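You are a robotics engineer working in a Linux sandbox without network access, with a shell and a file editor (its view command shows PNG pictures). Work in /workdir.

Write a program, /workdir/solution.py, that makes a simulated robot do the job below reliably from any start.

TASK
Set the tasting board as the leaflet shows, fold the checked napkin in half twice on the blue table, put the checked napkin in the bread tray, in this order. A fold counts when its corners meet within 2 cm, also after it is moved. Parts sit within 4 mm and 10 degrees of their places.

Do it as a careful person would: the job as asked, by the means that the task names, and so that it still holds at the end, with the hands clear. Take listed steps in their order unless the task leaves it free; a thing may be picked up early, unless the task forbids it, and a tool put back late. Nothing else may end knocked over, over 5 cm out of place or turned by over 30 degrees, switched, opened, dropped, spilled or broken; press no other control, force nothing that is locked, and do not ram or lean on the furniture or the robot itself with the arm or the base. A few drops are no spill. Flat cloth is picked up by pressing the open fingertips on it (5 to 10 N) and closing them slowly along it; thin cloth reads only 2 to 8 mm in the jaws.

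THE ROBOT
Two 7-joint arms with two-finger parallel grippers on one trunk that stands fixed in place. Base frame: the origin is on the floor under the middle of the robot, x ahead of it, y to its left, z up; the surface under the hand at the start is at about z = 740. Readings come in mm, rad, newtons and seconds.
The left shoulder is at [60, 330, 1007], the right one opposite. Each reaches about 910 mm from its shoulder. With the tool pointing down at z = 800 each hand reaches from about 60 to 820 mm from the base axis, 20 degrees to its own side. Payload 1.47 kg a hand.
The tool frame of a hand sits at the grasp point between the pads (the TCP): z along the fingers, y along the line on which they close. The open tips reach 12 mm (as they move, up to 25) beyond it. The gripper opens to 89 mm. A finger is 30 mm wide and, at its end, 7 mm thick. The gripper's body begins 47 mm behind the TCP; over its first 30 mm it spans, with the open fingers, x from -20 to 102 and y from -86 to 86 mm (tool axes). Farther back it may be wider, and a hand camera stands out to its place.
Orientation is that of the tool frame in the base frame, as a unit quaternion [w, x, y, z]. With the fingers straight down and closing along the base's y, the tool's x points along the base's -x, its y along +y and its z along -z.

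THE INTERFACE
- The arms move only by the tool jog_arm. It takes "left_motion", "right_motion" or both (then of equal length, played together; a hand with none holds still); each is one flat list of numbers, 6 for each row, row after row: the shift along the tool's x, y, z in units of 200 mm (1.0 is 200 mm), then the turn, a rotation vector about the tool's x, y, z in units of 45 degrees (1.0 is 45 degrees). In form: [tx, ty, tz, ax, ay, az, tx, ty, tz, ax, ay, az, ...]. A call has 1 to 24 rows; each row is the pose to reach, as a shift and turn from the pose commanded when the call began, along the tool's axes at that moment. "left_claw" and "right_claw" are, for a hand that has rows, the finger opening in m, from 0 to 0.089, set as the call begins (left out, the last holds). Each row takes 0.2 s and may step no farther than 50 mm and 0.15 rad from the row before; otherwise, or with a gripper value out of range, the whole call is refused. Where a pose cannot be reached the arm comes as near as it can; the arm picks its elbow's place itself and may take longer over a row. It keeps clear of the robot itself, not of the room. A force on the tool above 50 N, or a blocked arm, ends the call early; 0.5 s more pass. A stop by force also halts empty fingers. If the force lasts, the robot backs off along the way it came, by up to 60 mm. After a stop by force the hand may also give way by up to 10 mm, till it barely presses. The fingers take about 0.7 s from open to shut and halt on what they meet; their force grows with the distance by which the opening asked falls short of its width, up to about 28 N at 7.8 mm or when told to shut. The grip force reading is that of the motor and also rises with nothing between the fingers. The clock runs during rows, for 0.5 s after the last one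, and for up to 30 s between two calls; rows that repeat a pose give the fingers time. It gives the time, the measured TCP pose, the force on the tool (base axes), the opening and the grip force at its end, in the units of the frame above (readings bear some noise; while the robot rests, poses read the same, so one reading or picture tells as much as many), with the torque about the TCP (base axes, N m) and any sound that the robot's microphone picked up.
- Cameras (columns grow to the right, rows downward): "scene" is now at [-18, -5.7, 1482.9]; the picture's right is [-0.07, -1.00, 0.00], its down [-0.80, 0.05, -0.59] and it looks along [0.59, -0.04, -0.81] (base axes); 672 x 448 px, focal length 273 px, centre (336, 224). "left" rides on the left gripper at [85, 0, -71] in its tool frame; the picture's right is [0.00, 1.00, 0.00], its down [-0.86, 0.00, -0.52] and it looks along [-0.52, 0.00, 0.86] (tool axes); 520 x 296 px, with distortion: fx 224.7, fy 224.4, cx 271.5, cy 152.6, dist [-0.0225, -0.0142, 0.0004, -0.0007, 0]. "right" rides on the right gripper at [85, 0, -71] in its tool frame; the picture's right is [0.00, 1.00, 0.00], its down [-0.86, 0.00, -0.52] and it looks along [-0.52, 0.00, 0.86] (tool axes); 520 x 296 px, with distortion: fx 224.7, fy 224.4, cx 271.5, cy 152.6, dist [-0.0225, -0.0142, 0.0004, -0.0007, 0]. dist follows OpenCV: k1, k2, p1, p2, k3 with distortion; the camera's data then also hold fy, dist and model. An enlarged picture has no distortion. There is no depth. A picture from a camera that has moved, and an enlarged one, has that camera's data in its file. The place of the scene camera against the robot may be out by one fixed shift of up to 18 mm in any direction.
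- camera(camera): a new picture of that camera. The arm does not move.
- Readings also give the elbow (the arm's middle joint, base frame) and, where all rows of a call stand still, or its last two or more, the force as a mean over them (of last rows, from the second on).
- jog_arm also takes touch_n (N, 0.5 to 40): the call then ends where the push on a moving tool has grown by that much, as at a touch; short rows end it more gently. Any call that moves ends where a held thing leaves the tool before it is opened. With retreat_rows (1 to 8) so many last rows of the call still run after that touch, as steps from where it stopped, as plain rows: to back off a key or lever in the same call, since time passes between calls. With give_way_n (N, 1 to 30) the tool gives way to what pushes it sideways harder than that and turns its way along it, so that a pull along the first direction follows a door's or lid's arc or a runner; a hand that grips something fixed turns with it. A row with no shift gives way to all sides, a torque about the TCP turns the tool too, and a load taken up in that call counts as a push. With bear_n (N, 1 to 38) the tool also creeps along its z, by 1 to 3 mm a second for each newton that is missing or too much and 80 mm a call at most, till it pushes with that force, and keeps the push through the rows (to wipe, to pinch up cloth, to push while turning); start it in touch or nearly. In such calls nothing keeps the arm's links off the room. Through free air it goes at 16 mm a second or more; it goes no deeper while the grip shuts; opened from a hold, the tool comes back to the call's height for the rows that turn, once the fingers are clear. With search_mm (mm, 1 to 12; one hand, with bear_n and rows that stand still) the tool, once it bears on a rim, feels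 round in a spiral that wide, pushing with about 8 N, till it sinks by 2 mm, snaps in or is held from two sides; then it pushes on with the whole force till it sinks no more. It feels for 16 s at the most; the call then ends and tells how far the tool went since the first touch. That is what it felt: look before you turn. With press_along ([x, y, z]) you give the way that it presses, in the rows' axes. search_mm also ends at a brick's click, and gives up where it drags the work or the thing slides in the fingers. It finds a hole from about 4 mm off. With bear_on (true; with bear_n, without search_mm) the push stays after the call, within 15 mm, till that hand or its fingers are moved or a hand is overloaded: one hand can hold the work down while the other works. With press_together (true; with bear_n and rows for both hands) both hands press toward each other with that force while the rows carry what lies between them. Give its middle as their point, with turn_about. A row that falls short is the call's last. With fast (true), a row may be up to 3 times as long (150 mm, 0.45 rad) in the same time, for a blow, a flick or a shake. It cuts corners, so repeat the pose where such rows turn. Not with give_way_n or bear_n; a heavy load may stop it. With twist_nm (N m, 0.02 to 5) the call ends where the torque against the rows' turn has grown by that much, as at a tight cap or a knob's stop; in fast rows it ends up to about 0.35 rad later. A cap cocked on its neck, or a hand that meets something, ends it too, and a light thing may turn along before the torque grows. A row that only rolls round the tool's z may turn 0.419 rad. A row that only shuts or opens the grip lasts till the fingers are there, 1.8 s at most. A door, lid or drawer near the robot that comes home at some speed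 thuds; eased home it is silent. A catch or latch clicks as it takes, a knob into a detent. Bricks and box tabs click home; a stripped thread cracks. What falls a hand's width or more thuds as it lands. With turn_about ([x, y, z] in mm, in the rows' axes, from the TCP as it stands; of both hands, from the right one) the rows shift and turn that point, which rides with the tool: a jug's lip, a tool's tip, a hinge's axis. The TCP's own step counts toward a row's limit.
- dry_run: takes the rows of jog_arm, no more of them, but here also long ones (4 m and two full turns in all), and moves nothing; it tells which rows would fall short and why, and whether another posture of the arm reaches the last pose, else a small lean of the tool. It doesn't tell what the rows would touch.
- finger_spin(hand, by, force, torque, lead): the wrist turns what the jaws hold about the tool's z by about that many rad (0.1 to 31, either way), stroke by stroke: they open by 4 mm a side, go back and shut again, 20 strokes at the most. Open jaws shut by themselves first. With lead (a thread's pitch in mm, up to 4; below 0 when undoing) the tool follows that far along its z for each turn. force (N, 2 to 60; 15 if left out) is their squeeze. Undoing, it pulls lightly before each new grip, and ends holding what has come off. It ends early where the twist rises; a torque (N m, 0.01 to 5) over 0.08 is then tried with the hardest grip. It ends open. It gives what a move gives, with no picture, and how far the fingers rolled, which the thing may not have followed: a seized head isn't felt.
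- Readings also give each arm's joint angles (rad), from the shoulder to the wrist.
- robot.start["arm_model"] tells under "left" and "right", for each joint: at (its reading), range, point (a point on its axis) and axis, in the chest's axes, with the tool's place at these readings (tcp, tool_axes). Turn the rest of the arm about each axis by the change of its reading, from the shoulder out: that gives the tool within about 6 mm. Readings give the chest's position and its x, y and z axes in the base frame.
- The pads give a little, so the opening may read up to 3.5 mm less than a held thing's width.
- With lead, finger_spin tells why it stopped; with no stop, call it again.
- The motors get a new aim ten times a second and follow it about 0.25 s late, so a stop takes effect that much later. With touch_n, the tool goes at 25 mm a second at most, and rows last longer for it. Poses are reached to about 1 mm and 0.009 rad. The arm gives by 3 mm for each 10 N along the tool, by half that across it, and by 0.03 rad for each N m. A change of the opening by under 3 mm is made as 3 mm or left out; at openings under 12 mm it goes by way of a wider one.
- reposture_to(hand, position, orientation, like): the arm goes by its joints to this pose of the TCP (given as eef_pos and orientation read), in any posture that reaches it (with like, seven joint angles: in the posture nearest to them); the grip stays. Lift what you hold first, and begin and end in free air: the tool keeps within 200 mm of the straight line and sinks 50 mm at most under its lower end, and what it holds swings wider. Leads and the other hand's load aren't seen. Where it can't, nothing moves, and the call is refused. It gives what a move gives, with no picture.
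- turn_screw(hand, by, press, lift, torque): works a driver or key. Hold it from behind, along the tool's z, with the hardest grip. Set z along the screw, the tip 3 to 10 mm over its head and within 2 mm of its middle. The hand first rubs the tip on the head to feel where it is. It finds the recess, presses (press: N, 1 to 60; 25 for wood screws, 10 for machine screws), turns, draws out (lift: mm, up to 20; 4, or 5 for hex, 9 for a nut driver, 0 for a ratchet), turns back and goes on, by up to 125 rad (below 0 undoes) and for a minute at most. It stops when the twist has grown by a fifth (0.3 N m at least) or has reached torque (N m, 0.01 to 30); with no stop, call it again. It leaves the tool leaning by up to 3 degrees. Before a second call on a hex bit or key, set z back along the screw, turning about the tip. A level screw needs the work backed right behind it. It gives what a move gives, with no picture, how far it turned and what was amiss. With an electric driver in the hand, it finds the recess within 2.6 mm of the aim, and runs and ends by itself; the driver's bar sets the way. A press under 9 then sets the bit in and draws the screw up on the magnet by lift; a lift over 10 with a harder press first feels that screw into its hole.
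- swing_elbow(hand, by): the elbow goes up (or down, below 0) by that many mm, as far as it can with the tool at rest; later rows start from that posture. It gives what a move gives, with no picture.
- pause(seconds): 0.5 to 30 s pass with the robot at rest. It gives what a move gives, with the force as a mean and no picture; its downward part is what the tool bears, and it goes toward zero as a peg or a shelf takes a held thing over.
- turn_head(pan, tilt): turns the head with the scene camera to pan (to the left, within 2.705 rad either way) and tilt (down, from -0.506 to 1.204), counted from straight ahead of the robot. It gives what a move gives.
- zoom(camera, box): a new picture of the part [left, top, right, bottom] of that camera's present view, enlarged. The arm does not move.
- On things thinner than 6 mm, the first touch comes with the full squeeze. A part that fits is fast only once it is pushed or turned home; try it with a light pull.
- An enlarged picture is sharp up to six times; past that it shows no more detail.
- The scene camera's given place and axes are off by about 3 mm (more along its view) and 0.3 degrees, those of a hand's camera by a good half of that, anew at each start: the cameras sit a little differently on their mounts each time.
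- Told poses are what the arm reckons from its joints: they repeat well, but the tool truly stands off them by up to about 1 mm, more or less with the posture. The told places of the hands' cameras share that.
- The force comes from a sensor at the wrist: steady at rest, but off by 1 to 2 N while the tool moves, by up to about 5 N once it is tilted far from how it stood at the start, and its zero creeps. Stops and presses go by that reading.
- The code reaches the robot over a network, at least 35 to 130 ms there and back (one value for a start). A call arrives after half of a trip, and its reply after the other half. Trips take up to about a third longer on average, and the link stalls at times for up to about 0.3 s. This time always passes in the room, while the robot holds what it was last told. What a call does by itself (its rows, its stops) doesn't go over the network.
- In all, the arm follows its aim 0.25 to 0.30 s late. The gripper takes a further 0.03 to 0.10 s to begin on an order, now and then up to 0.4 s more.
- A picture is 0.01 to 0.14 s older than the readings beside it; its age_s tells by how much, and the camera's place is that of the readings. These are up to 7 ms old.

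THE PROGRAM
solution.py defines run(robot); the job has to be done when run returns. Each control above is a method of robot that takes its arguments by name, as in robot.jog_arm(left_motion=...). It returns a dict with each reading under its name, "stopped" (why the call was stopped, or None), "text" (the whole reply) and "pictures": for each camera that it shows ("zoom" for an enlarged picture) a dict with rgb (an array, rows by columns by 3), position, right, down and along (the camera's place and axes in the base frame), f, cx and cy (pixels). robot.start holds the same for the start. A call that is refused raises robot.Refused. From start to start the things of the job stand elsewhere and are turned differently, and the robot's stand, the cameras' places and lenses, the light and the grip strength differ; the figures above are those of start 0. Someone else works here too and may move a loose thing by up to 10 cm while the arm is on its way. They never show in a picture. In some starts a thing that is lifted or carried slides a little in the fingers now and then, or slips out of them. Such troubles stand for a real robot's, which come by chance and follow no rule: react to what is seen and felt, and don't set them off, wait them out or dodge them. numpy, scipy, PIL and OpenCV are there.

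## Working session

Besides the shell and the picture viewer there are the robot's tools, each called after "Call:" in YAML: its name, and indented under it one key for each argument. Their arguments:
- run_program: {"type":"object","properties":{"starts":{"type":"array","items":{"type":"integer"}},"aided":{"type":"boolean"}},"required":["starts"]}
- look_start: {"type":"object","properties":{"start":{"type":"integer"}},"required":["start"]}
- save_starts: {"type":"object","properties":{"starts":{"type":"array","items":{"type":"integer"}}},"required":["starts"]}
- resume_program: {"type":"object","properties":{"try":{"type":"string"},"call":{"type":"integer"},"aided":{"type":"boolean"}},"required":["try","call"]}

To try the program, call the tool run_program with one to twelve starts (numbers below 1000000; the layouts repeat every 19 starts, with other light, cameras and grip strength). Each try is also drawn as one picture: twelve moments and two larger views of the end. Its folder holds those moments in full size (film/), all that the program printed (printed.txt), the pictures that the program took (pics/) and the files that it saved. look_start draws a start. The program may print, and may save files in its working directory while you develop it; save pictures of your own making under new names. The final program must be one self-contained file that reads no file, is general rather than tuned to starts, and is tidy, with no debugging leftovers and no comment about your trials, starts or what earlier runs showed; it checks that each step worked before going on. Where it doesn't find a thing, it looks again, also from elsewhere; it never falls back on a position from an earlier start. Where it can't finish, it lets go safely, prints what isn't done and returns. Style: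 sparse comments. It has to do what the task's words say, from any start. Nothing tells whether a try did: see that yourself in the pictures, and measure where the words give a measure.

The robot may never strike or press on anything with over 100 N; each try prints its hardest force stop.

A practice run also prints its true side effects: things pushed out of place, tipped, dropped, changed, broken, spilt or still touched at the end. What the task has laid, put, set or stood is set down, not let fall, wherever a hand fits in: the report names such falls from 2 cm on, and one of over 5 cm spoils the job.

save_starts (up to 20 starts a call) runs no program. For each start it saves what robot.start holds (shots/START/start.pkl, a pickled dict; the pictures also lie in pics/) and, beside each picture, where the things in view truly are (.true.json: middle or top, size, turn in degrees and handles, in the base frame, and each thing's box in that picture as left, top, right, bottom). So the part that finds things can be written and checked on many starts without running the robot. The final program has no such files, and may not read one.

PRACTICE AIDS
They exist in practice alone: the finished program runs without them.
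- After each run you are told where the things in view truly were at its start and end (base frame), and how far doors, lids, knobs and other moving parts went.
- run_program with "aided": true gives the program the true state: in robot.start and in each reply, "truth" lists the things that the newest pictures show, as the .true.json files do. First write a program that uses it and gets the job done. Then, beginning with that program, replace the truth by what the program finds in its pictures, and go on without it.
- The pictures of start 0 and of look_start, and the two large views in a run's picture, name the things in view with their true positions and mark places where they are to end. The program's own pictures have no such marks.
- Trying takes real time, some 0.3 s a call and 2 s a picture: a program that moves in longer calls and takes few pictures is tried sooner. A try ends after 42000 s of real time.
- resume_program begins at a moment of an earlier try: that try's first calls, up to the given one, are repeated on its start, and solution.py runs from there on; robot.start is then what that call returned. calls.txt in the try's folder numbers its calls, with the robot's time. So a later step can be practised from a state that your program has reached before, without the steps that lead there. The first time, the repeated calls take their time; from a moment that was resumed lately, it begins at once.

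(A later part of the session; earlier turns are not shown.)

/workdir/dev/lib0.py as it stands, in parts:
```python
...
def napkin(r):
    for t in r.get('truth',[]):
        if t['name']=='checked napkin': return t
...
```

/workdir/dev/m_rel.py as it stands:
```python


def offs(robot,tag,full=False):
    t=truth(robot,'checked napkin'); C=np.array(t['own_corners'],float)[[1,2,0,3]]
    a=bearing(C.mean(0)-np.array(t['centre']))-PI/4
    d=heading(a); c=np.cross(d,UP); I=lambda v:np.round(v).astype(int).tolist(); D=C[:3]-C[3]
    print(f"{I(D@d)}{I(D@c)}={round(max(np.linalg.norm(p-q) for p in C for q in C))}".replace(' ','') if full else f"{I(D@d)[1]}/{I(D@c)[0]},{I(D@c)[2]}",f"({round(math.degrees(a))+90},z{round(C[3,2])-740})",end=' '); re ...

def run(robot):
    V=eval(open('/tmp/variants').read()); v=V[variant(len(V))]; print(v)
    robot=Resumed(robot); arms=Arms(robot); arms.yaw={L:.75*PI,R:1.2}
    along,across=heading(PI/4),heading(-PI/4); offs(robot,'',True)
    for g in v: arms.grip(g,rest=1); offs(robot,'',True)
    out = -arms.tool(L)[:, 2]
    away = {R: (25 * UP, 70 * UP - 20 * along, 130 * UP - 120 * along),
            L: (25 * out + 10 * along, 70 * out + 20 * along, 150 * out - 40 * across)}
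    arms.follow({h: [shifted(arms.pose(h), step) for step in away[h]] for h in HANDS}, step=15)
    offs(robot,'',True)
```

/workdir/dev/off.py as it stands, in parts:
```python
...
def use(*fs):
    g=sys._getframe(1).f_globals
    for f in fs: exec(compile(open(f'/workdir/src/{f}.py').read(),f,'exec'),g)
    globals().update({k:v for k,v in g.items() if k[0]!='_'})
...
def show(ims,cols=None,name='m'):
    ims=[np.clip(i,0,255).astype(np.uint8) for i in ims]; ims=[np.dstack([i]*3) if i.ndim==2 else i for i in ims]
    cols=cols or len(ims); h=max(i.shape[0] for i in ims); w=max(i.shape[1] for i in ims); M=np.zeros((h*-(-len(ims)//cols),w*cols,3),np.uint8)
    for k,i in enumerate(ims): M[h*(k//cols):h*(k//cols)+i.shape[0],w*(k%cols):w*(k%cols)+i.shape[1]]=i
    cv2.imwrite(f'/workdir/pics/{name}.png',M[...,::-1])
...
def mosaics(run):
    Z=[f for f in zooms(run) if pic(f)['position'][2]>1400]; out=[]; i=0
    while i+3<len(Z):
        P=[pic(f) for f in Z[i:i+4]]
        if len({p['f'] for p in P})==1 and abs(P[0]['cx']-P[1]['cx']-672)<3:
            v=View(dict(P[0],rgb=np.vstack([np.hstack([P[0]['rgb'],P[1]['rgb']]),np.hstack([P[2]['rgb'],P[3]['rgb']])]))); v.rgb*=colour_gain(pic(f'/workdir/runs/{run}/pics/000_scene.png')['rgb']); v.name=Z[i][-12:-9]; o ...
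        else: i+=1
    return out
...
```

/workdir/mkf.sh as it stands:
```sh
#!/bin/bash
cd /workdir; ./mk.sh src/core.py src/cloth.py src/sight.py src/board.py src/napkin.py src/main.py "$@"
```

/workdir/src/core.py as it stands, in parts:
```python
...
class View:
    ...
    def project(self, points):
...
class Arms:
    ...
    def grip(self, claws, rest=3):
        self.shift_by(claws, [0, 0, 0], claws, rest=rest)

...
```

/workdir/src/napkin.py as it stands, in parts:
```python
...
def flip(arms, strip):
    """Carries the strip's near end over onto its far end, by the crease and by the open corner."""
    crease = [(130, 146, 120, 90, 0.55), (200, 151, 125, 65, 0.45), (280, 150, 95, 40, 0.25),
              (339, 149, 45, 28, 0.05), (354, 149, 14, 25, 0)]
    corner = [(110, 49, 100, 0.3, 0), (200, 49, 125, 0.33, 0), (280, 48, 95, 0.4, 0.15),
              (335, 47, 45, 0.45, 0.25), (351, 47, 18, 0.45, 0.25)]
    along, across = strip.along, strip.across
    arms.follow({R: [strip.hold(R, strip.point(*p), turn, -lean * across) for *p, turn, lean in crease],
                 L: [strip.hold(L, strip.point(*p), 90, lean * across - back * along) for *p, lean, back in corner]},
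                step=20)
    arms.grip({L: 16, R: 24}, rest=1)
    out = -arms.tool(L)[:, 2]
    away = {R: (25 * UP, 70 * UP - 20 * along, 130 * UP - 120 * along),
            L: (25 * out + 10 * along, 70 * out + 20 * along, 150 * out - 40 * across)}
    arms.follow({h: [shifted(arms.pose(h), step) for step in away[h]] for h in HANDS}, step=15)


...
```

Call:
resume_program:
  try: "157_start182"
  call: 373
  aided: true

```text
start 182: the program ran to its end; ended at 499 s after 11 calls; force stops 0; side effects: none; picture: runs/160_start182/film.png
truly, at the start (base frame, mm): beer tasting board middle [638.0, -420.0, 751.0], turned -88.0 degrees; tasting glass middle [423.0, -341.0, 784.0], turned 39.0 degrees; wheat beer card middle [320.0, -458.0, 770.0], turned -90.0 degrees; tasting glass middle [270.0, -293.0, 784.0], turned 65.0 degrees; pale beer card middle [320.0, -326.0, 770.0], turned -90.0 degrees; tasting glass middle [250.0, -419.0, 784.0], turned -108.0 degrees; amber beer card middle [320.0, -524.0, 770.0], turned -90.0 degrees; tasting glass middle [407.0, -505.0, 784.0], turned 98.0 degrees; hoppy beer card middle [320.0, -392.0, 770.0], turned -90.0 degrees; checked napkin middle [496.0, -57.0, 740.0], its own corners [[314.0, 133.0, 741.0], [309.0, -230.0, 741.0], [669.0, -241.0, 741.0], [673.0, 123.0, 741.0]], 100% lying open; blue table top [595.0, -80.0, 740.0], turned -90.0 degrees; bread tray top [525.0, 330.0, 745.0], turned -78.0 degrees
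truly, at the end (base frame, mm): beer tasting board middle [638.0, -420.0, 751.0], turned -88.0 degrees; tasting glass middle [651.0, -310.0, 793.0], turned 39.0 degrees; wheat beer card middle [592.0, -314.0, 774.0], turned -88.0 degrees; tasting glass middle [653.0, -382.0, 793.0], turned 25.0 degrees; pale beer card middle [595.0, -385.0, 774.0], turned -87.0 degrees; tasting glass middle [656.0, -454.0, 793.0], turned -108.0 degrees; amber beer card middle [598.0, -457.0, 774.0], turned -88.0 degrees; tasting glass middle [659.0, -526.0, 793.0], turned 98.0 degrees; hoppy beer card middle [601.0, -529.0, 774.0], turned -87.0 degrees; checked napkin middle [570.0, 21.0, 744.0], its own corners [[555.0, 144.0, 742.0], [568.0, 145.0, 742.0], [559.0, 147.0, 747.0], [552.0, 133.0, 741.0]], 27% lying open; blue table top [595.0, -80.0, 740.0], turned -90.0 degrees; bread tray top [525.0, 330.0, 745.0], turned -78.0 degrees; bread tray middle [525.0, 330.0, 755.0], turned -78.0 degrees; leaflet middle [833.0, -358.0, 873.0], turned -91.0 degrees
[{'right': 24}, {'left': 16}]
[5,0,11][5,-4,-4]=25 (142,z1) [5,1,11][5,-4,-4]=25 (143,z1) [11,9,10][5,-3,-5]=24 (141,z1) [19,15,10][5,-4,-5]=20 (140,z1)
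```

```bash
cd /workdir && echo "[[{R:24},{L:16}]]" > /tmp/variants; rm -f /tmp/variant_*
```

```text
(no output)
```

Call:
resume_program:
  try: "157_start180"
  call: 341
  aided: true

```text
start 180: the program ran to its end; ended at 487 s after 11 calls; force stops 0; side effects: none; picture: runs/161_start180/film.png
truly, at the start (base frame, mm): beer tasting board middle [585.0, -340.0, 751.0], turned 85.0 degrees; tasting glass middle [462.0, -175.0, 784.0], turned 168.0 degrees; wheat beer card middle [270.0, -308.0, 770.0], turned -90.0 degrees; tasting glass middle [337.0, -490.0, 784.0], turned -4.0 degrees; pale beer card middle [270.0, -176.0, 770.0], turned -90.0 degrees; tasting glass middle [335.0, -360.0, 784.0], turned 42.0 degrees; amber beer card middle [270.0, -374.0, 770.0], turned -90.0 degrees; tasting glass middle [440.0, -444.0, 784.0], turned 89.0 degrees; hoppy beer card middle [270.0, -242.0, 770.0], turned -90.0 degrees; checked napkin middle [441.0, 81.0, 740.0], its own corners [[286.0, 294.0, 741.0], [233.0, -65.0, 741.0], [588.0, -124.0, 741.0], [641.0, 235.0, 741.0]], 100% lying open; blue table top [545.0, 70.0, 740.0], turned -90.0 degrees; bread tray top [476.0, 452.0, 745.0], turned -82.0 degrees; leaflet middle [770.0, -222.0, 873.0], turned -89.0 degrees
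truly, at the end (base frame, mm): beer tasting board middle [585.0, -340.0, 751.0], turned 85.0 degrees; tasting glass middle [579.0, -230.0, 793.0], turned 169.0 degrees; wheat beer card middle [617.0, -451.0, 774.0], turned 85.0 degrees; tasting glass middle [572.0, -301.0, 793.0], turned -4.0 degrees; pale beer card middle [624.0, -380.0, 774.0], turned 85.0 degrees; tasting glass middle [566.0, -373.0, 793.0], turned 41.0 degrees; amber beer card middle [631.0, -308.0, 774.0], turned 85.0 degrees; tasting glass middle [559.0, -445.0, 793.0], turned 89.0 degrees; hoppy beer card middle [637.0, -237.0, 774.0], turned 84.0 degrees; checked napkin middle [573.0, 80.0, 744.0], its own corners [[565.0, 202.0, 742.0], [568.0, 204.0, 742.0], [562.0, 205.0, 748.0], [561.0, 190.0, 740.0]], 27% lying open; blue table top [545.0, 70.0, 740.0], turned -90.0 degrees; bread tray top [476.0, 452.0, 745.0], turned -82.0 degrees; bread tray middle [476.0, 452.0, 755.0], turned -82.0 degrees; leaflet middle [770.0, -222.0, 873.0], turned -89.0 degrees
[{'right': 24}, {'left': 16}]
[11,11,12][2,-3,-5]=21 (138,z0) [11,11,12][2,-4,-5]=21 (139,z0) [14,11,12][0,-7,-5]=18 (139,z1) [15,12,12][-4,-9,-5]=17 (139,z0)
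```

Call:
resume_program:
  try: "157_start171"
  call: 334
  aided: true

```text
start 171: the program ran to its end; ended at 444 s after 11 calls; force stops 0; side effects: none; picture: runs/162_start171/film.png
truly, at the start (base frame, mm): beer tasting board middle [652.0, -414.0, 751.0], turned -76.0 degrees; tasting glass middle [509.0, -237.0, 784.0], turned 14.0 degrees; wheat beer card middle [370.0, -408.0, 770.0], turned -90.0 degrees; tasting glass middle [485.0, -345.0, 784.0], turned -122.0 degrees; pale beer card middle [370.0, -275.0, 770.0], turned -90.0 degrees; tasting glass middle [328.0, -417.0, 784.0], turned -3.0 degrees; amber beer card middle [370.0, -474.0, 770.0], turned -90.0 degrees; tasting glass middle [508.0, -478.0, 784.0], turned 24.0 degrees; hoppy beer card middle [370.0, -342.0, 770.0], turned -90.0 degrees; checked napkin middle [516.0, 5.0, 740.0], its own corners [[325.0, 186.0, 741.0], [338.0, -176.0, 741.0], [698.0, -170.0, 741.0], [685.0, 193.0, 741.0]], 100% lying open; blue table top [645.0, -30.0, 740.0], turned -90.0 degrees; bread tray top [602.0, 366.0, 745.0], turned -98.0 degrees; bread tray middle [602.0, 366.0, 755.0], turned -98.0 degrees
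truly, at the end (base frame, mm): beer tasting board middle [652.0, -414.0, 751.0], turned -76.0 degrees; tasting glass middle [643.0, -305.0, 793.0], turned 14.0 degrees; wheat beer card middle [586.0, -320.0, 774.0], turned -76.0 degrees; tasting glass middle [660.0, -376.0, 793.0], turned -122.0 degrees; pale beer card middle [603.0, -389.0, 774.0], turned -76.0 degrees; tasting glass middle [694.0, -515.0, 793.0], turned 86.0 degrees; amber beer card middle [620.0, -459.0, 774.0], turned -76.0 degrees; tasting glass middle [677.0, -444.0, 793.0], turned 24.0 degrees; checked napkin middle [593.0, 59.0, 744.0], its own corners [[592.0, 183.0, 742.0], [596.0, 180.0, 744.0], [587.0, 183.0, 749.0], [587.0, 170.0, 740.0]], 27% lying open; blue table top [645.0, -30.0, 740.0], turned -90.0 degrees; bread tray top [602.0, 366.0, 745.0], turned -98.0 degrees; bread tray middle [602.0, 366.0, 755.0], turned -98.0 degrees; leaflet middle [867.0, -378.0, 873.0], turned -86.0 degrees
[{'right': 24}, {'left': 16}]
[9,8,12][5,-4,-5]=16 (134,z1) [11,8,12][5,-5,-5]=17 (134,z0) [12,8,13][2,-8,-6]=18 (136,z1) [13,9,13][0,-9,-5]=16 (136,z0)
```

```bash
cd /workdir && python3 - <<'E'
s=open('src/napkin.py').read()
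s=s.replace("    arms.grip({L: 16, R: 24}, rest=1)\n","    arms.grip({R: 24}, rest=1)  # first, or the taut cloth pulls the corners aside\n    arms.grip({L: 16}, rest=1)\n")
open('src/napkin.py','w').write(s)
E
./mkf.sh; cat src/board.py src/main.py
```

```text
# ---------------------------------------------------------------- setting the board

CLEAR = 915.0


def low_route(survey, start, goal, obstacles, wary=2.5, own=70):
    """Points for the foot of a carried thing: low, and over bare table if it can be, so that a slip does no harm.

    An obstacle is a middle, the distance to keep from it and the height of its top.
    What the survey shows within `own` of the start is the thing itself.
    """
    cells, bare = survey.points[::5, ::5], survey.bare[::5, ::5]
    raised = (survey.board.distance(cells) < 35) | (bare < 26) & (apart(cells, start) >= own)
    height = np.where(raised, BOARD_TOP, TABLE)
    for centre, radius, top in obstacles:
        near = apart(cells, centre) < min(radius, apart(centre, start) - 8, apart(centre, goal) - 8)
        height[near] = np.maximum(height[near], top)
    cost = 1 + wary * np.clip(1 - bare / 45, 0, 1) + np.maximum(height - BOARD_TOP, 0) / 8 + survey.leaflet[::5, ::5]
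    index = np.arange(cost.size).reshape(cost.shape)
    links = [(index[1:-1, 1:-1].ravel(), np.roll(index, (i, j), (0, 1))[1:-1, 1:-1].ravel(), math.hypot(i, j))
             for i, j in itertools.product((-1, 0, 1), repeat=2) if i or j]
    a, b, w = (np.concatenate(v) for v in zip(*[(a, b, d * cost.ravel()[b]) for a, b, d in links]))
    cells = cells.reshape(-1, 3)
    first, last = (np.argmin(np.linalg.norm((cells - p)[:, :2], axis=1)) for p in (start, goal))
    before = dijkstra(sparse.csr_matrix((w, (a, b)), (cost.size,) * 2), indices=first, return_predecessors=True)[1]
    chain = [last]
    while before[chain[0]] >= 0:
        chain.insert(0, before[chain[0]])
    route = np.vstack([start, start, cells[chain[1:-1]], goal, goal])
    route[1:-1] = ndimage.uniform_filter1d(route, 3, axis=0)[1:-1]
    route[:, 2] = ndimage.maximum_filter1d(height.ravel()[[first, first, *chain[1:-1], last, last]], 5) + 14
    return route


def carry_along(arms, route, yaw, below, turn_at=0):
    """Takes the point `below` the TCP along the route, turning to `yaw` at one of its points."""
    before = arms.pose(R)[3]
    poses = [within_reach(R, p, before, below) for p in route[:turn_at + 1]]
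    arms.follow({R: poses + [within_reach(R, p, yaw, below) for p in route[turn_at:]]}, step=15)


def settle(arms, goal, below=0.0):
    """Goes to a pose, and on till the readings put the point `below` the TCP in its place."""
    arms.move({R: goal}, rest=1)
    for _ in range(3):
        error = goal[:3] - arms.tcp(R) + below * (axes(goal) - arms.tool(R))[:, 2]
        if np.linalg.norm(error) < 0.25:
            break
        arms.shift_by([R], error, rest=1)


def rise(arms):
    arms.move({R: within_reach(R, at_height(arms.tcp(R), max(CLEAR, arms.tcp(R)[2])), arms.pose(R)[3])})


def travel(arms, p, yaw, opening):
    rise(arms)
    arms.move({R: within_reach(R, at_height(p, CLEAR), yaw)}, {R: opening})


def camera_room(survey, p, yaw):
    """How far the hand's camera keeps from the leaflet, and the wrist from its stop; negative if they do not."""
    housing = [p - 105 * heading(yaw) + s * heading(yaw + PI / 2) for s in (-35, 35)]
    return min(15 - survey.value(survey.leaflet, housing).max() / 2, 100 * (2.75 - abs(wrap(yaw - middle_yaw(p)))))


def board_yaw(survey, p):
    """The yaw at which the jaws close across the board at p."""
    yaws = [wrist_yaw(survey.board.angle + a, p) for a in (0, PI)]
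    return max(yaws, key=lambda yaw: camera_room(survey, p, yaw) + math.cos(yaw) - 0.7 * math.sin(yaw))


def refit_board(arms, view, board):
    """The board by the part of the hand's picture that lies above the fingers; None if it is not there."""
    view.rgb = view.rgb[:int(view.project(arms.tcp(R) + arms.tool(R) @ [15, 0, 25])[1])]
    board, support = board.fitted(view, 5)
    return board if support > 16 else None


def press_down(arms, goal, depth, below):
    """Lowers what is held from `goal` till it bears. Returns the depth still missing and where it bears."""
    settle(arms, goal, below)
    force, torque = arms.force(R), arms.torque(R)
    arms.shift_by([R], (depth + 8) * axes(goal)[:, 2], touch_n=2.5, step=4)
    arms.shift_by([R], [0, 0, 0], rest=4, bear_n=4)
    force, torque = arms.force(R) - force, arms.torque(R) - torque
    contact = (np.cross(UP, torque) - below * at_height(force, 0)) / max(force[2], 1)
    return depth - (goal[2] - arms.tcp(R)[2]), contact


def back_up(arms, z):
    arms.move({R: shifted(arms.pose(R), (z - arms.tcp(R)[2]) * UP)}, step=6)


def glass_yaw(survey, glass, wanted):
    """The yaw nearest to `wanted` at which the open fingers and the camera have room at this glass."""
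    others = [(g, 28) for g in survey.glasses if apart(g, glass) > 30] + [(p, 4) for p in survey.rack]

    def room(yaw):
        gaps = [math.hypot(max(abs((p - glass) @ heading(yaw)) - 15, 0),
                           max(abs((p - glass) @ heading(yaw + PI / 2)) - 50, 0)) - r for p, r in others]
        return min(gaps + [camera_room(survey, glass, yaw), 8])

    return max((wrist_yaw(wanted + a, glass) for a in span(-PI, PI, PI / 18)),
               key=lambda yaw: room(yaw) - 0.5 * abs(yaw - wanted))


def pick_glass(arms, rim, yaw, levels):
    """Grips a glass that stands on one of these levels from above. Returns its rim's middle."""
    travel(arms, rim, yaw, 72)
    for _ in range(3):
        arms.move({R: within_reach(R, rim + 50 * UP, yaw)}, rest=1)
        view = arms.look(R, rim, 50)
        rims = [r for z in levels for r in find_rims(view, at_height(rim, z + RIM_HEIGHT), 20)]
        rim = fit_rim(view, max(rims, key=lambda r: r[0])[1], 5, 7) if rims else None
        if rim is None:
            break
        if apart(rim, arms.tcp(R)) < 5:
            arms.move({R: within_reach(R, rim + 30 * UP, yaw)})
            if arms.move({R: within_reach(R, rim - 5 * UP, yaw)}, touch_n=4):
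                break
            arms.grip({R: 42})
            if 46 < arms.width(R) < 57:
                return rim
            arms.grip({R: 72})
            break
    raise Failed("the glass is not where it was")


def rim_in_hand(arms, view, expected):
    """The middle of the held glass's rim in tool axes."""
    for slid in (0, 8, 16):
        rim = fit_rim(view, arms.tcp(R) + arms.tool(R) @ (expected + slid * UP), 7, 0)
        if rim is not None and arms.width(R) > 46:
            return (rim - arms.tcp(R)) @ arms.tool(R)
    raise Failed("the glass is not in the hand")


def seat_glass(arms, goal, below):
    """Lowers the held glass into the well under it, moving away from wherever it bears on the rim."""
    for allowed in (2, 2, 2, 3, 3, 5, 5):
        missing, contact = press_down(arms, goal, BOARD_TOP + 4 - SEAT, below)
        if missing < allowed:
            return
        back_up(arms, goal[2])
        goal = shifted(goal, -unit(contact) * (1.5 if missing < 8 else 2.5))
    raise Failed("the glass does not go into its well")


def release_glass(arms, well):
    """Lets go of the glass in its well and looks at it; if it leans, moves its foot under it."""
    seated, upright = arms.pose(R), at_height(well, SEAT + RIM_HEIGHT)
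    for allowed in (4.5, 4.5, 6, 12):
        arms.grip({R: 66})
        arms.move({R: shifted(seated, 62 * UP)}, {R: 76}, rest=1)
        rim = fit_rim(arms.look(R, upright, 45), upright, 10, 5)
        off = np.inf if rim is None else np.linalg.norm(rim - upright)
        if off < allowed:
            return
        if off > 18 or arms.move({R: seated}, touch_n=4):
            break
        arms.grip({R: 42})
        seated = shifted(seated, 2.5 * unit(at_height(rim - upright, 0)))
        arms.move({R: seated}, rest=1)
    raise Failed("the glass does not stand in its well")


def place_glass(arms, survey, filled):
    """Stands one more glass in a well. Returns the number of that well."""
    board = survey.board
    empty = [k for k in range(4) if k not in filled]
    survey.search(arms, lambda: survey.loose_glasses(filled))
    loose = survey.loose_glasses(filled)
    glass, k = min(itertools.product(loose, empty), key=lambda pair: apart(pair[0], board.wells[pair[1]]))
    yaw = board_yaw(survey, board.wells[k])
    levels = [TABLE] if board.distance(glass) > 10 else [SEAT, BOARD_TOP]
    rim = pick_glass(arms, glass, glass_yaw(survey, glass, yaw), levels)
    gripped = (rim - arms.tcp(R)) @ arms.tool(R)
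    first_seen = rim_in_hand(arms, arms.look(R), gripped)
    others = [g for g in loose if g is not glass] + [board.wells[j] for j in filled]
    obstacles = [(g, 80, SEAT + 90) for g in others] + [(p, 44, RACK_SEAT + CARD_HEIGHT) for p in survey.rack]
    route = low_route(survey, rim, board.wells[k], obstacles)
    edge = max(1, int(np.argmax([board.distance(p) < 60 for p in route])))
    held, way_back = gripped, route[:0]
    try:
        for leg in (route[:edge], route[edge:]):
            room = [min([apart(p, g) for g in others] + [80]) for p in leg]
            carry_along(arms, leg, yaw, held[2] + RIM_HEIGHT, int(np.argmax(room)))
            way_back = np.vstack([leg[::-1], way_back])
            arms.shift_by([R], [0, 0, 0])
            view = arms.look(R)
            slid = rim_in_hand(arms, view, first_seen) - first_seen
            held = gripped + slid * (np.linalg.norm(slid) > 4)
            seen = refit_board(arms, view, board)
            board = seen or board
        if not seen:
            raise Failed("the board is not where it was")
        below = held[2] + RIM_HEIGHT
        goal = within_reach(R, board.wells[k] + 4 * UP + held[0] * heading(yaw), wrap(board.angle, yaw, PI), below)
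        seat_glass(arms, goal, below)
    except Failed:
        if len(way_back) and arms.width(R) > 46:
            carry_along(arms, way_back, arms.pose(R)[3], held[2] + RIM_HEIGHT)
        raise
    release_glass(arms, board.wells[k])
    return k


def hand_room(survey, route, yaw, half_width=55):
    """How far the hand's body keeps from the glasses and the leaflet while the fingertips are on the table."""
    offsets = np.reshape(survey.board.wells, (-1, 1, 3)) - route
    gaps = np.hypot(np.maximum(np.abs(offsets @ heading(yaw) + 41) - 61, 0),
                    np.maximum(np.abs(offsets @ heading(yaw + PI / 2)) - half_width, 0))
    return min(gaps.min() - 28, *(camera_room(survey, p, yaw) + 5 for p in route))


def roomy_yaw(survey, route):
    yaws = wrist_yaw(PI + np.array(sorted(span(-PI, PI, PI / 12), key=abs)), route[0])
    return max(yaws, key=lambda yaw: min(hand_room(survey, np.array(route), yaw), 15))


def clear_spot(survey, colour):
    """A place on the bare table with room for a leaning hand to its left and right."""
    cells, bare = survey.points[::5, ::5], survey.bare[::5, ::5]
    bare = np.where(apart(cells, survey.cards[colour][0]) < 60, np.maximum(bare, 30), bare)
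    room = np.minimum(2 * bare, 80)
    cards = [top for c, (top, _) in survey.cards.items() if c != colour] + survey.board.slots
    for p, radius in [(card, 2) for card in cards] + [(well, RIM_RADIUS) for well in survey.board.wells]:
        offset = p - cells
        room = np.minimum(room, np.hypot(offset[..., 0], offset[..., 1] - offset[..., 1].clip(-150, 230)) - radius)
    return cells.reshape(-1, 3)[np.argmax(room - apart(cells, [480, -300]) / 8)]


def look_at_card(arms, survey, near, colour):
    """A picture of a fallen card from above, and the points at which it shows the card."""
    for _ in range(3):
        yaw = roomy_yaw(survey, [near])
        travel(arms, near, yaw, 54)
        arms.move({R: within_reach(R, at_height(near + 40 * heading(yaw), 880), yaw)}, rest=1)
        view = arms.look(R, at_height(near, TABLE), 70)
        face = card_face(view, near, colour)
        if face is None:
            break
        if apart(face.mean(0), near) < 25:
            return view, face
        near = face.mean(0)
    raise Failed(f"the {colour} card is not where it was")


def drag_card(arms, survey, route):
    """Draws a fallen card along the route under the shut fingertips, for as long as they stay on it."""
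    middle, yaw = route[0], roomy_yaw(survey, route)
    travel(arms, middle, yaw, 0)
    arms.move({R: within_reach(R, at_height(middle, SEAT + 95), yaw, SHUT)})
    touched = arms.move({R: within_reach(R, at_height(middle, TABLE - 5), yaw, SHUT)}, touch_n=2.5)
    if not touched or arms.tcp(R)[2] > TABLE + CARD_HEIGHT + SHUT:
        raise Failed("the fallen card is out of reach")
    for p in route:
        z = arms.tcp(R)[2] + SHUT * arms.tool(R)[2, 2]
        if z < TABLE + 1.2 or arms.move({R: within_reach(R, at_height(p, z), yaw, SHUT)}, step=4, rest=3, bear_n=4):
            return


def grip_edges(arms, goal, opening):
    """Takes a fallen card by its edges, with the fingertips on the table."""
    arms.move({R: shifted(goal, 50 * UP)}, {R: opening})
    arms.touch_down({R: goal})
    for gap in np.arange(opening, CARD_HEIGHT + 3, -8):
        arms.shift_by([R], [0, 0, 0], {R: gap}, rest=3, bear_n=2)
    arms.shift_by([R], 1.0 * UP)
    arms.grip({R: CARD_WIDTH - 8})
    if not arms.holds(R):
        raise Failed("the card is not in the hand")


def move_card(arms, route, opening, yaw, turned):
    """Takes a fallen card at `yaw`, carries it along the route and lays it down at the yaw `turned`."""
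    travel(arms, route[0], yaw, opening)
    grip_edges(arms, fingertips_at(at_height(route[0], TABLE), yaw, opening), opening)
    end = at_height(route[-1], arms.tcp(R)[2])
    turn = [pose(end + 32 * UP, a) for a in (yaw, turned) if turned != yaw]
    arms.follow({R: [pose(p + (end[2] - TABLE) * UP, yaw) for p in route] + turn}, step=15)
    arms.move({R: pose(end + UP, turned)}, step=5)
    arms.grip({R: opening})


def card_turn(survey, route, angle):
    """The yaws at which to take a flat card and to lay it down, so that its top points most to the left; or None."""
    def roomy(yaws, points):
        return [yaw for yaw in wrist_yaw(yaws, points[-1]) if hand_room(survey, points, yaw) > 12]

    takes, lays = roomy(angle + PI / 2 * np.arange(4), route), roomy(PI / 36 * np.arange(72), route[-1:])
    return min(itertools.product(takes, lays), default=None,
               key=lambda yaws: abs(wrap(angle + yaws[1] - yaws[0] - PI / 2)) + 0.01 * abs(yaws[1] - yaws[0]))


def lay_card_ready(arms, survey, colour):
    """Brings a fallen card to a clear spot, flat and with its top to the left. Returns its pose."""
    def way_from(p):
        return low_route(survey, p, spot, obstacles, wary=30)

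    near, spot = survey.cards[colour][0], clear_spot(survey, colour)
    obstacles = [(well, 90, SEAT + 90) for well in survey.board.wells] + [(p, 44, BOARD_TOP) for p in survey.rack]
    obstacles += [(top, 55, top[2]) for other, (top, _) in survey.cards.items() if other != colour]
    for _ in range(7):
        view, face = look_at_card(arms, survey, near, colour)
        flat = fit_flat_card(view, face, colour)
        if flat and apart(flat[0], spot) < 15 and abs(wrap(flat[1] - PI / 2)) < 0.15:
            return flat
        route = way_from(flat[0] if flat else face.mean(0))
        yaws = flat and card_turn(survey, route, flat[1])
        grips = ((p, wrist_yaw(a, p)) for p, a in wide_grips(view, face))
        grip = next(((p, a) for p, a in grips if hand_room(survey, np.vstack([p, route]), a, 86) > 8), None)
        if yaws:
            width = CARD_WIDTH if abs(math.cos(yaws[0] - flat[1])) > 0.5 else CARD_HEIGHT
            move_card(arms, route, width + 10, *yaws)
        elif grip:
            move_card(arms, way_from(grip[0]), WIDE, grip[1], grip[1])
        else:
            drag_card(arms, survey, route)
        near = arms.tcp(R)
    raise Failed(f"the {colour} card cannot be laid flat")


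def stand_card(arms, middle, angle):
    """Takes a flat card with a leaning hand and tips it upright. Returns its top edge and direction."""
    up = heading(angle)
    goal = fingertips_at(at_height(middle, TABLE), angle, 54, -up[:2])
    travel(arms, middle, angle, 54)
    arms.move({R: shifted(goal, 130 * UP)})
    grip_edges(arms, goal, 54)
    now, held = arms.pose(R), (middle - 1.5 * UP - arms.tcp(R)) @ arms.tool(R)
    turning = [shifted(now, np.r_[0, 0, 0, 0, a * up[:2]]) for a in np.linspace(0, PI / 2, 14)]
    arms.follow({R: [pose(middle + 35 * UP - axes(P) @ held, P[3], P[4:]) for P in turning]}, step=15, rest=2)
    arms.shift_by([R], -20 * UP, touch_n=2, step=3)
    arms.shift_by([R], [0, 0, 0], rest=4, bear_n=2)
    arms.grip({R: 56})
    arms.shift_by([R], 70 * UP, step=15)
    return at_height(middle, TABLE + CARD_HEIGHT), angle - PI / 2


def find_standing_card(arms, top, angle, colour, yaw):
    """Centres the hand over a card. Returns its top edge and direction, or None if it does not stand there."""
    def view_from(height):
        arms.move({R: within_reach(R, at_height(top, height), wrap(angle, yaw, PI))}, rest=1)
        return arms.look(R, top, 40)

    travel(arms, top, yaw, 22)
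    view = view_from(870)
    found, face = fit_card(view, top, angle, colour), card_face(view, top, colour)
    if not found and face is not None and not fit_flat_card(view, face, colour):
        top, angle = standing_card(view, face)
        found = fit_card(view_from(870), top, angle, colour)
    for _ in range(3):
        if not found:
            break
        top, angle = found
        found = fit_card(view_from(845), top, angle, colour)
        if found and apart(found[0], top) < 1.5 and abs(found[1] - angle) < 0.03:
            return found
    return None


def pick_card(arms, survey, colour, turn):
    """Grips a card by its faces, standing it up first if it has fallen. Returns the middle of its top edge.

    A card in the rack is taken with the hand turned by `turn` against it, so that its front stays in front.
    """
    top, angle = survey.cards[colour]
    in_rack = abs(wrap(angle, -PI / 2, PI) + PI / 2) < 0.4
    yaw = wrist_yaw(wrap(angle, -PI / 2, PI) + turn, top) if in_rack else wrap(angle, middle_yaw(top), PI)
    found = find_standing_card(arms, top, angle, colour, yaw)
    if not found:
        top, angle = stand_card(arms, *lay_card_ready(arms, survey, colour))
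        found = find_standing_card(arms, top, angle, colour, wrap(angle, middle_yaw(top), PI))
    if found:
        top, yaw = found[0], wrap(found[1], arms.pose(R)[3], PI)
        settle(arms, within_reach(R, top + 36 * UP, yaw))
        if not arms.move({R: within_reach(R, top + 8 * UP, yaw)}, touch_n=4):
            arms.grip({R: 0})
            if 1.2 < arms.width(R) < 5:
                return top
        arms.grip({R: 22})
    raise Failed(f"the {colour} card is not where it was")


def slot_in(arms, goal, depth, below):
    """Lowers the held card into the slot under it, feeling for the slot if it bears on the rim."""
    along, across = heading(goal[3]), heading(goal[3] + PI / 2)
    for u, v in [*itertools.product((0, 1.3, -1.3), (0, 0.9, -0.9)), (0, 2.2), (0, -2.2)]:
        if press_down(arms, shifted(goal, u * along + v * across), depth, below)[0] < 5:
            return
        back_up(arms, goal[2])
    raise Failed("the card does not go into its slot")


def insert_card(arms, board, k, yaw, below):
    """Stands the held card on the wood beside its slot, looks, and moves it over into the slot."""
    arms.move({R: within_reach(R, board.slots[k] + 7 * board.front + 14 * UP, yaw, below)}, rest=1)
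    board = refit_board(arms, arms.look(R), board) or board
    beside = within_reach(R, board.slots[k] + 7 * board.front + 12 * UP, wrap(board.angle, yaw, PI), below)
    slid = press_down(arms, beside, 12, below)[0]
    if abs(slid) > 2:
        arms.grip({R: 12})
        arms.grip({R: 0})
    below += slid
    foot, outward = at_height(arms.tcp(R) + below * arms.tool(R)[:, 2], BOARD_TOP), -heading(arms.pose(R)[3])
    try:
        shift, turn = card_to_slot(arms.look(R, foot + 22 * outward, 22), foot, outward, board, k)
        goal = shifted(arms.pose(R), np.r_[shift + 3.5 * UP, turn])
    finally:
        back_up(arms, arms.tcp(R)[2] + 3.5)
    slot_in(arms, goal, BOARD_TOP + 2.5 - SEAT, below)
    return board


def look_at_slot(arms, board, k):
    """The top edge of the card in the k-th slot, or None, and whether it is home; the hand is over that slot."""
    top = at_height(board.slots[k], SEAT + CARD_HEIGHT)
    arms.move({R: within_reach(R, top + 48 * UP, arms.pose(R)[3])})
    arms.grip({R: 22}, rest=1)
    found = fit_card(arms.look(R, top, 35), top, board.angle, list(CARDS)[k])
    return found, bool(found) and abs((found[0] - top) @ board.along) < 5 and apart(found[0], top) < 10


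def place_card(arms, survey, k, again):
    """Stands the k-th card in the k-th slot, with the face that was to the front still to the front."""
    board, colour = survey.board, list(CARDS)[k]
    yaw = board_yaw(survey, board.slots[k])
    if again:
        travel(arms, board.slots[k], yaw, 22)
        found, home = look_at_slot(arms, board, k)
        if home:
            return
        if found and apart(found[0], board.slots[k]) < 15:
            survey.cards[colour] = found
    survey.search(arms, lambda: colour in survey.cards)
    top = pick_card(arms, survey, colour, yaw - board.angle)
    home, below = arms.pose(R), arms.tcp(R)[2] - top[2] + CARD_HEIGHT
    cards = [(slot, board.angle) for slot in board.slots[:k]]
    cards += [survey.cards[c] for c in list(CARDS)[k + 1:] if c in survey.cards]
    obstacles = [(well, 56, SEAT + 90) for well in board.wells]
    obstacles += [(p + u * heading(a), 32, SEAT + CARD_HEIGHT) for u in (-20, 0, 20) for p, a in cards]
    route = low_route(survey, top, board.slots[k] + 7 * board.front, obstacles, own=0)
    arms.shift_by([R], 18 * UP, step=6)
    room = [min([apart(p, o[0]) for o in obstacles] + [50]) for p in route]
    carry_along(arms, route, yaw, below, int(np.argmax(room)))
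    try:
        board = insert_card(arms, board, k, yaw, below)
    except Failed:
        if arms.width(R) > 1.2:
            carry_along(arms, route[::-1], home[3], below, len(route) - 1 - int(np.argmax(room)))
            slot_in(arms, shifted(home, 17 * UP), 17, below)
            arms.grip({R: 22})
        raise
    lean = 0.08 * board.front  # keeps the opening finger off the glass
    arms.move({R: shifted(arms.pose(R), np.r_[(arms.tcp(R)[2] - SEAT - 6) * lean + 2 * UP, 0, -lean[:2]])}, rest=1)
    arms.grip({R: 13})
    if not look_at_slot(arms, board, k)[1]:
        raise Failed(f"the {colour} card does not stand in its slot")


def attempt(arms, step, tries=4):
    """Runs a step, and again after a failure; the step is told how often it has failed."""
    for failures in range(tries):
        try:
            return step(failures)
        except (Failed, arms.robot.Refused) as problem:
            make_safe(arms)
            if failures == tries - 1:
                raise Failed(str(problem))
            print(f"{problem}; trying again")


def make_safe(arms):
    """Sets down whatever the hands hold, and raises them."""
    for h in HANDS:
        if arms.holds(h):
            if arms.move({h: shifted(arms.pose(h), (TABLE + 15 - arms.tcp(h)[2]) * UP)}, touch_n=3, step=3):
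                arms.grip({h: min(arms.width(h) + 14, OPEN)})
        elif not arms.asked[h]:
            arms.grip({h: 24})
        arms.shift_by([h], max(CLEAR - arms.tcp(h)[2], 0) * UP, give_way_n=25)


def set_board(arms):
    def survey():
        nonlocal board
        seen = Survey(arms, board)
        board = seen.board
        return seen

    def calibrate(_):
        nonlocal board
        seen = survey()
        near = board.centre - 70 * X
        travel(arms, near, wrist_yaw(1.5 * PI, near), OPEN)
        arms.shift_by([R], [0, 0, 0], rest=3)
        arms.calibrate_hand(R)
        close, support = board.fitted(arms.look(R), 40)
        if support < 35:
            raise Failed("the board is not where it was")
        arms.calibrate_scene(seen.view, board.wells + board.slots, close.wells + close.slots)
        board = close

    board, filled = None, []
    attempt(arms, calibrate)
    for _ in range(4):
        filled.append(attempt(arms, lambda _: place_glass(arms, survey(), filled)))
    for k in range(4):
        attempt(arms, lambda failures: place_card(arms, survey(), k, failures), 5)


# ---------------------------------------------------------------- the job

def run(robot):
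    arms = Arms(robot)
    to_do = ["set the tasting board", "fold the napkin", "put the napkin in the tray"]
    try:
        arms.park([L])
        set_board(arms)
        to_do.pop(0)
        angle = fold_napkin(arms)
        to_do.pop(0)
        put_in_tray(arms, angle)
    except (Failed, robot.Refused) as problem:
        print(f"Stopped: {problem}. Not done: {', '.join(to_do)}.")
        with contextlib.suppress(Failed, robot.Refused):
            make_safe(arms)
            arms.park()
```

```bash
cd /workdir && ls runs/157_start172/film; grep -n "STOP.*held thing" runs/157_start172/log.txt | cut -c1-200; cat > /tmp/a.py <<'E'
import sys; sys.path.insert(0,'/workdir/dev')
from off import *
use("core","cloth","sight")
M=mosaics('157_start172'); ims=[]
for v,c in ((M[0],[270,-275,770]),(M[-1],[540,-210,775])):
    u=v.project(np.array(c,float)).astype(int); im=v.rgb[max(u[1]-110,0):u[1]+90,max(u[0]-280,0):u[0]+280]; ims.append(cv2.resize(im*1.3,None,fx=1.6,fy=1.6,interpolation=cv2.INTER_CUBIC))
show(ims,2)
E
python3 /tmp/a.py; sed -n '/^def standing_card/,/^class Survey/p' src/sight.py | head -150
```

```text
00_0s.png
01_37s.png
02_74s.png
03_108s.png
04_156s.png
05_222s.png
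06_344s.png
07_473s.png
08_533s.png
09_579s.png
10_613s.png
11_636s.png
142:142 jog_ar carry_along<place_card<set_board | r [465.6, -165.4, 823.9] F[0.1, 0.0, 0.0] w0.0 STOP stopped in row 24 (right hand): the held thing left the tool; the comm
291:291 jog_ar carry_along<place_card<set_board | r [271.5, -373.4, 828.6] F[-0.1, 0.0, -0.1] w0.0 STOP stopped in row 1 (right hand): the held thing left the tool; the comma
def standing_card(view, patch):
    """The middle and direction of the top edge of an upright card that covers these points of the table."""
    top = RACK_SEAT + CARD_HEIGHT
    middle = view.at_height(patch.mean(0), top - 17)
    upright = view.at_height(middle + 17 * UP, patch[0, 2]) - view.at_height(middle - 17 * UP, patch[0, 2])
    spread = 12 * np.cov(patch[:, :2].T) - np.outer(upright[:2], upright[:2])
    return at_height(middle, top), bearing(np.linalg.eigh(spread)[1][:, 1])


def stands_out(view, top, angle, colour):
    """Whether a narrow stripe of the card's colour, which sheen may have paled, runs through `top`."""
    rgb = np.median(view.sample(grid(top, heading(angle), span(-12, 12), heading(angle + PI / 2), [0, -8, 8])), 0)
    level, shades = np.log(rgb + 6) @ CARDS[colour], np.array([rgb[0], 2 * rgb[0] - rgb[0].min()])
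    return level[0] > level[1:].max() + 0.2 and has_colour(shades, colour).any()


def fit_card(view, top, angle, colour):
    """The middle and direction of a standing card's top edge, seen edge-on from above; or None."""
    def level(along, across):
        points = grid(top, heading(away), along, heading(away + PI / 2), across)
        return np.log(view.sample(points) + 6) @ CARDS[colour]

    away, fall = wrap(angle, bearing(top - view.eye), PI), -np.array(CARDS[colour])
    sides = [([u, s * 1.5, 0], s * Y, fall) for s in (-1, 1) for u in span(-16, 14, 2)]
    end = [([CARD_WIDTH / 2, v, 0], X, fall) for v in span(-0.8, 0.8, 0.2)]
    across = ndimage.gaussian_filter1d(level(span(-12, 8), span(-15, 15, 0.5)).mean(0), 2)
    top = top + (peak(across) / 2 - 15) * heading(away + PI / 2)
    top, away, _ = fit_edges(view, top, away, sides, (3,), 1.2)
    along = level(span(0, 45, 0.5), span(-0.5, 0.5, 0.5)).mean(1)
    top = top + (np.argmax(along < np.median(along[:16]) - 0.25) / 2 - CARD_WIDTH / 2) * heading(away)
    top, away, on_edges = fit_edges(view, top, away, sides + end, (2.5, 2), 1.2)
    return (top, wrap(away, angle, PI)) if len(on_edges) >= 24 and stands_out(view, top, away, colour) else None


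def card_face(view, near, colour):
    """The points of the table's level at which a picture shows the card's colour."""
    points = grid(at_height(near, TABLE + 3), X, span(-70, 70), Y, span(-70, 70))
    mask = ndimage.binary_opening(has_colour(view.sample(points), colour), iterations=2)
    patches = [points[m] for m in blobs(ndimage.binary_closing(mask, iterations=2), 300) if m.sum() < 4000]
    return min(patches, key=lambda p: apart(p.mean(0), near)) if patches else None


def fit_flat_card(view, face, colour):
    """The middle of a card that lies flat on the bare table and the way to its top, where the print is; or None."""
    fall = -np.array(CARDS[colour])
    marks = [([s * CARD_HEIGHT / 2, v, 0], s * X, fall) for s in (-1, 1) for v in span(-18, 18, 3)]
    marks += [([u, s * CARD_WIDTH / 2, 0], s * Y, fall) for s in (-1, 1) for u in span(-18, 18, 3)]
    turn = math.radians(cv2.minAreaRect(face[:, :2].astype(np.float32))[2])
    fits = [fit_edges(view, face.mean(0), turn + a, marks, (7, 3, 2)) for a in (0, PI / 2)]
    middle, angle, on_edges = max(fits, key=lambda fit: len(fit[2]))
    up, side = heading(angle), heading(angle + PI / 2)
    around = [grid(middle, a, span(-24, 24, 3), b, [-42, -32, 32, 42]) for a, b in ((up, side), (side, up))]
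    if len(on_edges) < 32 or min(is_table(view.sample(points)).mean() for points in around) < 0.8:
        return None
    face = np.log(view.sample(grid(middle, up, span(-21, 21, 0.5), side, span(-18, 18, 0.5))) + 6)
    ink = np.square(face - np.median(face, (0, 1))).sum((1, 2))
    return middle, angle + (PI if ink[:42].sum() > ink[43:].sum() else 0)


def wide_grips(view, face):
    """Places and yaws at which wide open jaws close on a fallen card and on nothing else, the best first."""
    middle = face.mean(0)
    points = grid(middle, X, span(-70, 70), Y, span(-70, 70))
    bare = is_table(view.sample(points)) | is_table(view.sample(points + 13 * UP)) | ~view.sees(points)
    other = ~bare & (KDTree(face).query(points)[0] > 3)
    other, grips = points[ndimage.binary_opening(other, iterations=2)], []
    for yaw, offset in itertools.product(np.arange(0, 2 * PI, PI / 36), span(-20, 20, 2)):
        p = middle + offset * heading(yaw)
        gaps = np.abs((other - p) @ np.c_[heading(yaw), heading(yaw + PI / 2)]) - [15, WIDE / 2 + 10]
        room = gaps.max(1).min(initial=3.5)
        if room > 2:
            grips.append((abs(offset) - 2 * room, p, yaw))
    return [grip[1:] for grip in sorted(grips, key=lambda grip: grip[0])]


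def stripe_end(view, p, along, mix, play):
    """The end of a level stripe of card thickness that runs back from near p, within `play` to the side."""
    across, us, vs = np.cross(UP, along), span(-16, 10, 0.2), span(-play - 2.6, play + 2.6, 0.2)
    level = np.log(view.sample(grid(p, along, us, across, vs)) + 20) @ mix
    rise = ndimage.gaussian_filter1d(level[10:45].mean(0), 2, order=1)
    side = 13 + peak(rise[5:-21] - rise[21:-5])
    fall = -ndimage.gaussian_filter1d(level[:, round(side) - 3:round(side) + 4].mean(1), 2, order=1)
    if fall.max() < 0.02:
        raise Failed("the card is not beside its slot")
    return p + (us[0] + 0.2 * peak(fall)) * along + (vs[0] + 0.2 * side) * across


def card_to_slot(view, foot, outward, board, k):
    """The shift and turn that take a card, which stands on the wood beside its slot, over that slot.

    Both are measured at their ends that face the camera; `outward` points that way along the card.
    """
    past_card = [(foot + d * outward - board.centre) @ board.along for d in span(25, 48, 0.5)]
    front = [([u, -BOARD_SIZE[1] / 2, 0], -Y, [-0.5, 0, 0.5]) for u in past_card if abs(u) < 146]
    board = Board(*fit_edges(view, board.centre, board.angle, front, (6, 2))[:2])
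    turn = wrap(board.angle - bearing(outward), 0, PI)
    along = heading(bearing(outward) + turn)
    card = stripe_end(view, foot + CARD_WIDTH / 2 * outward, outward, list(CARDS.values())[k], 3)
    slot = stripe_end(view, board.slots[k] + 23 * along, along, [-0.5, -0.5, 0], 0)
    return (slot - 23 * along) - (card - CARD_WIDTH / 2 * outward), turn


def find_board(view, before):
    """The board in a picture from afar; `before` is where it was last seen, or None."""
    centre, angle = find_block(view, BOARD_SIZE, BOARD_TOP, "board", 0.4)
    if before:
        guesses = [Board(centre, wrap(angle, before.angle, PI)), before]
    else:
        guesses = [Board(centre, angle), Board(centre, angle + PI)]
    board, support = max((guess.fitted(view, 10, 1.0) for guess in guesses), key=lambda fit: fit[1])
    if support < 45:
        raise Failed("the board is not in sight")
    return board


class Survey:
```

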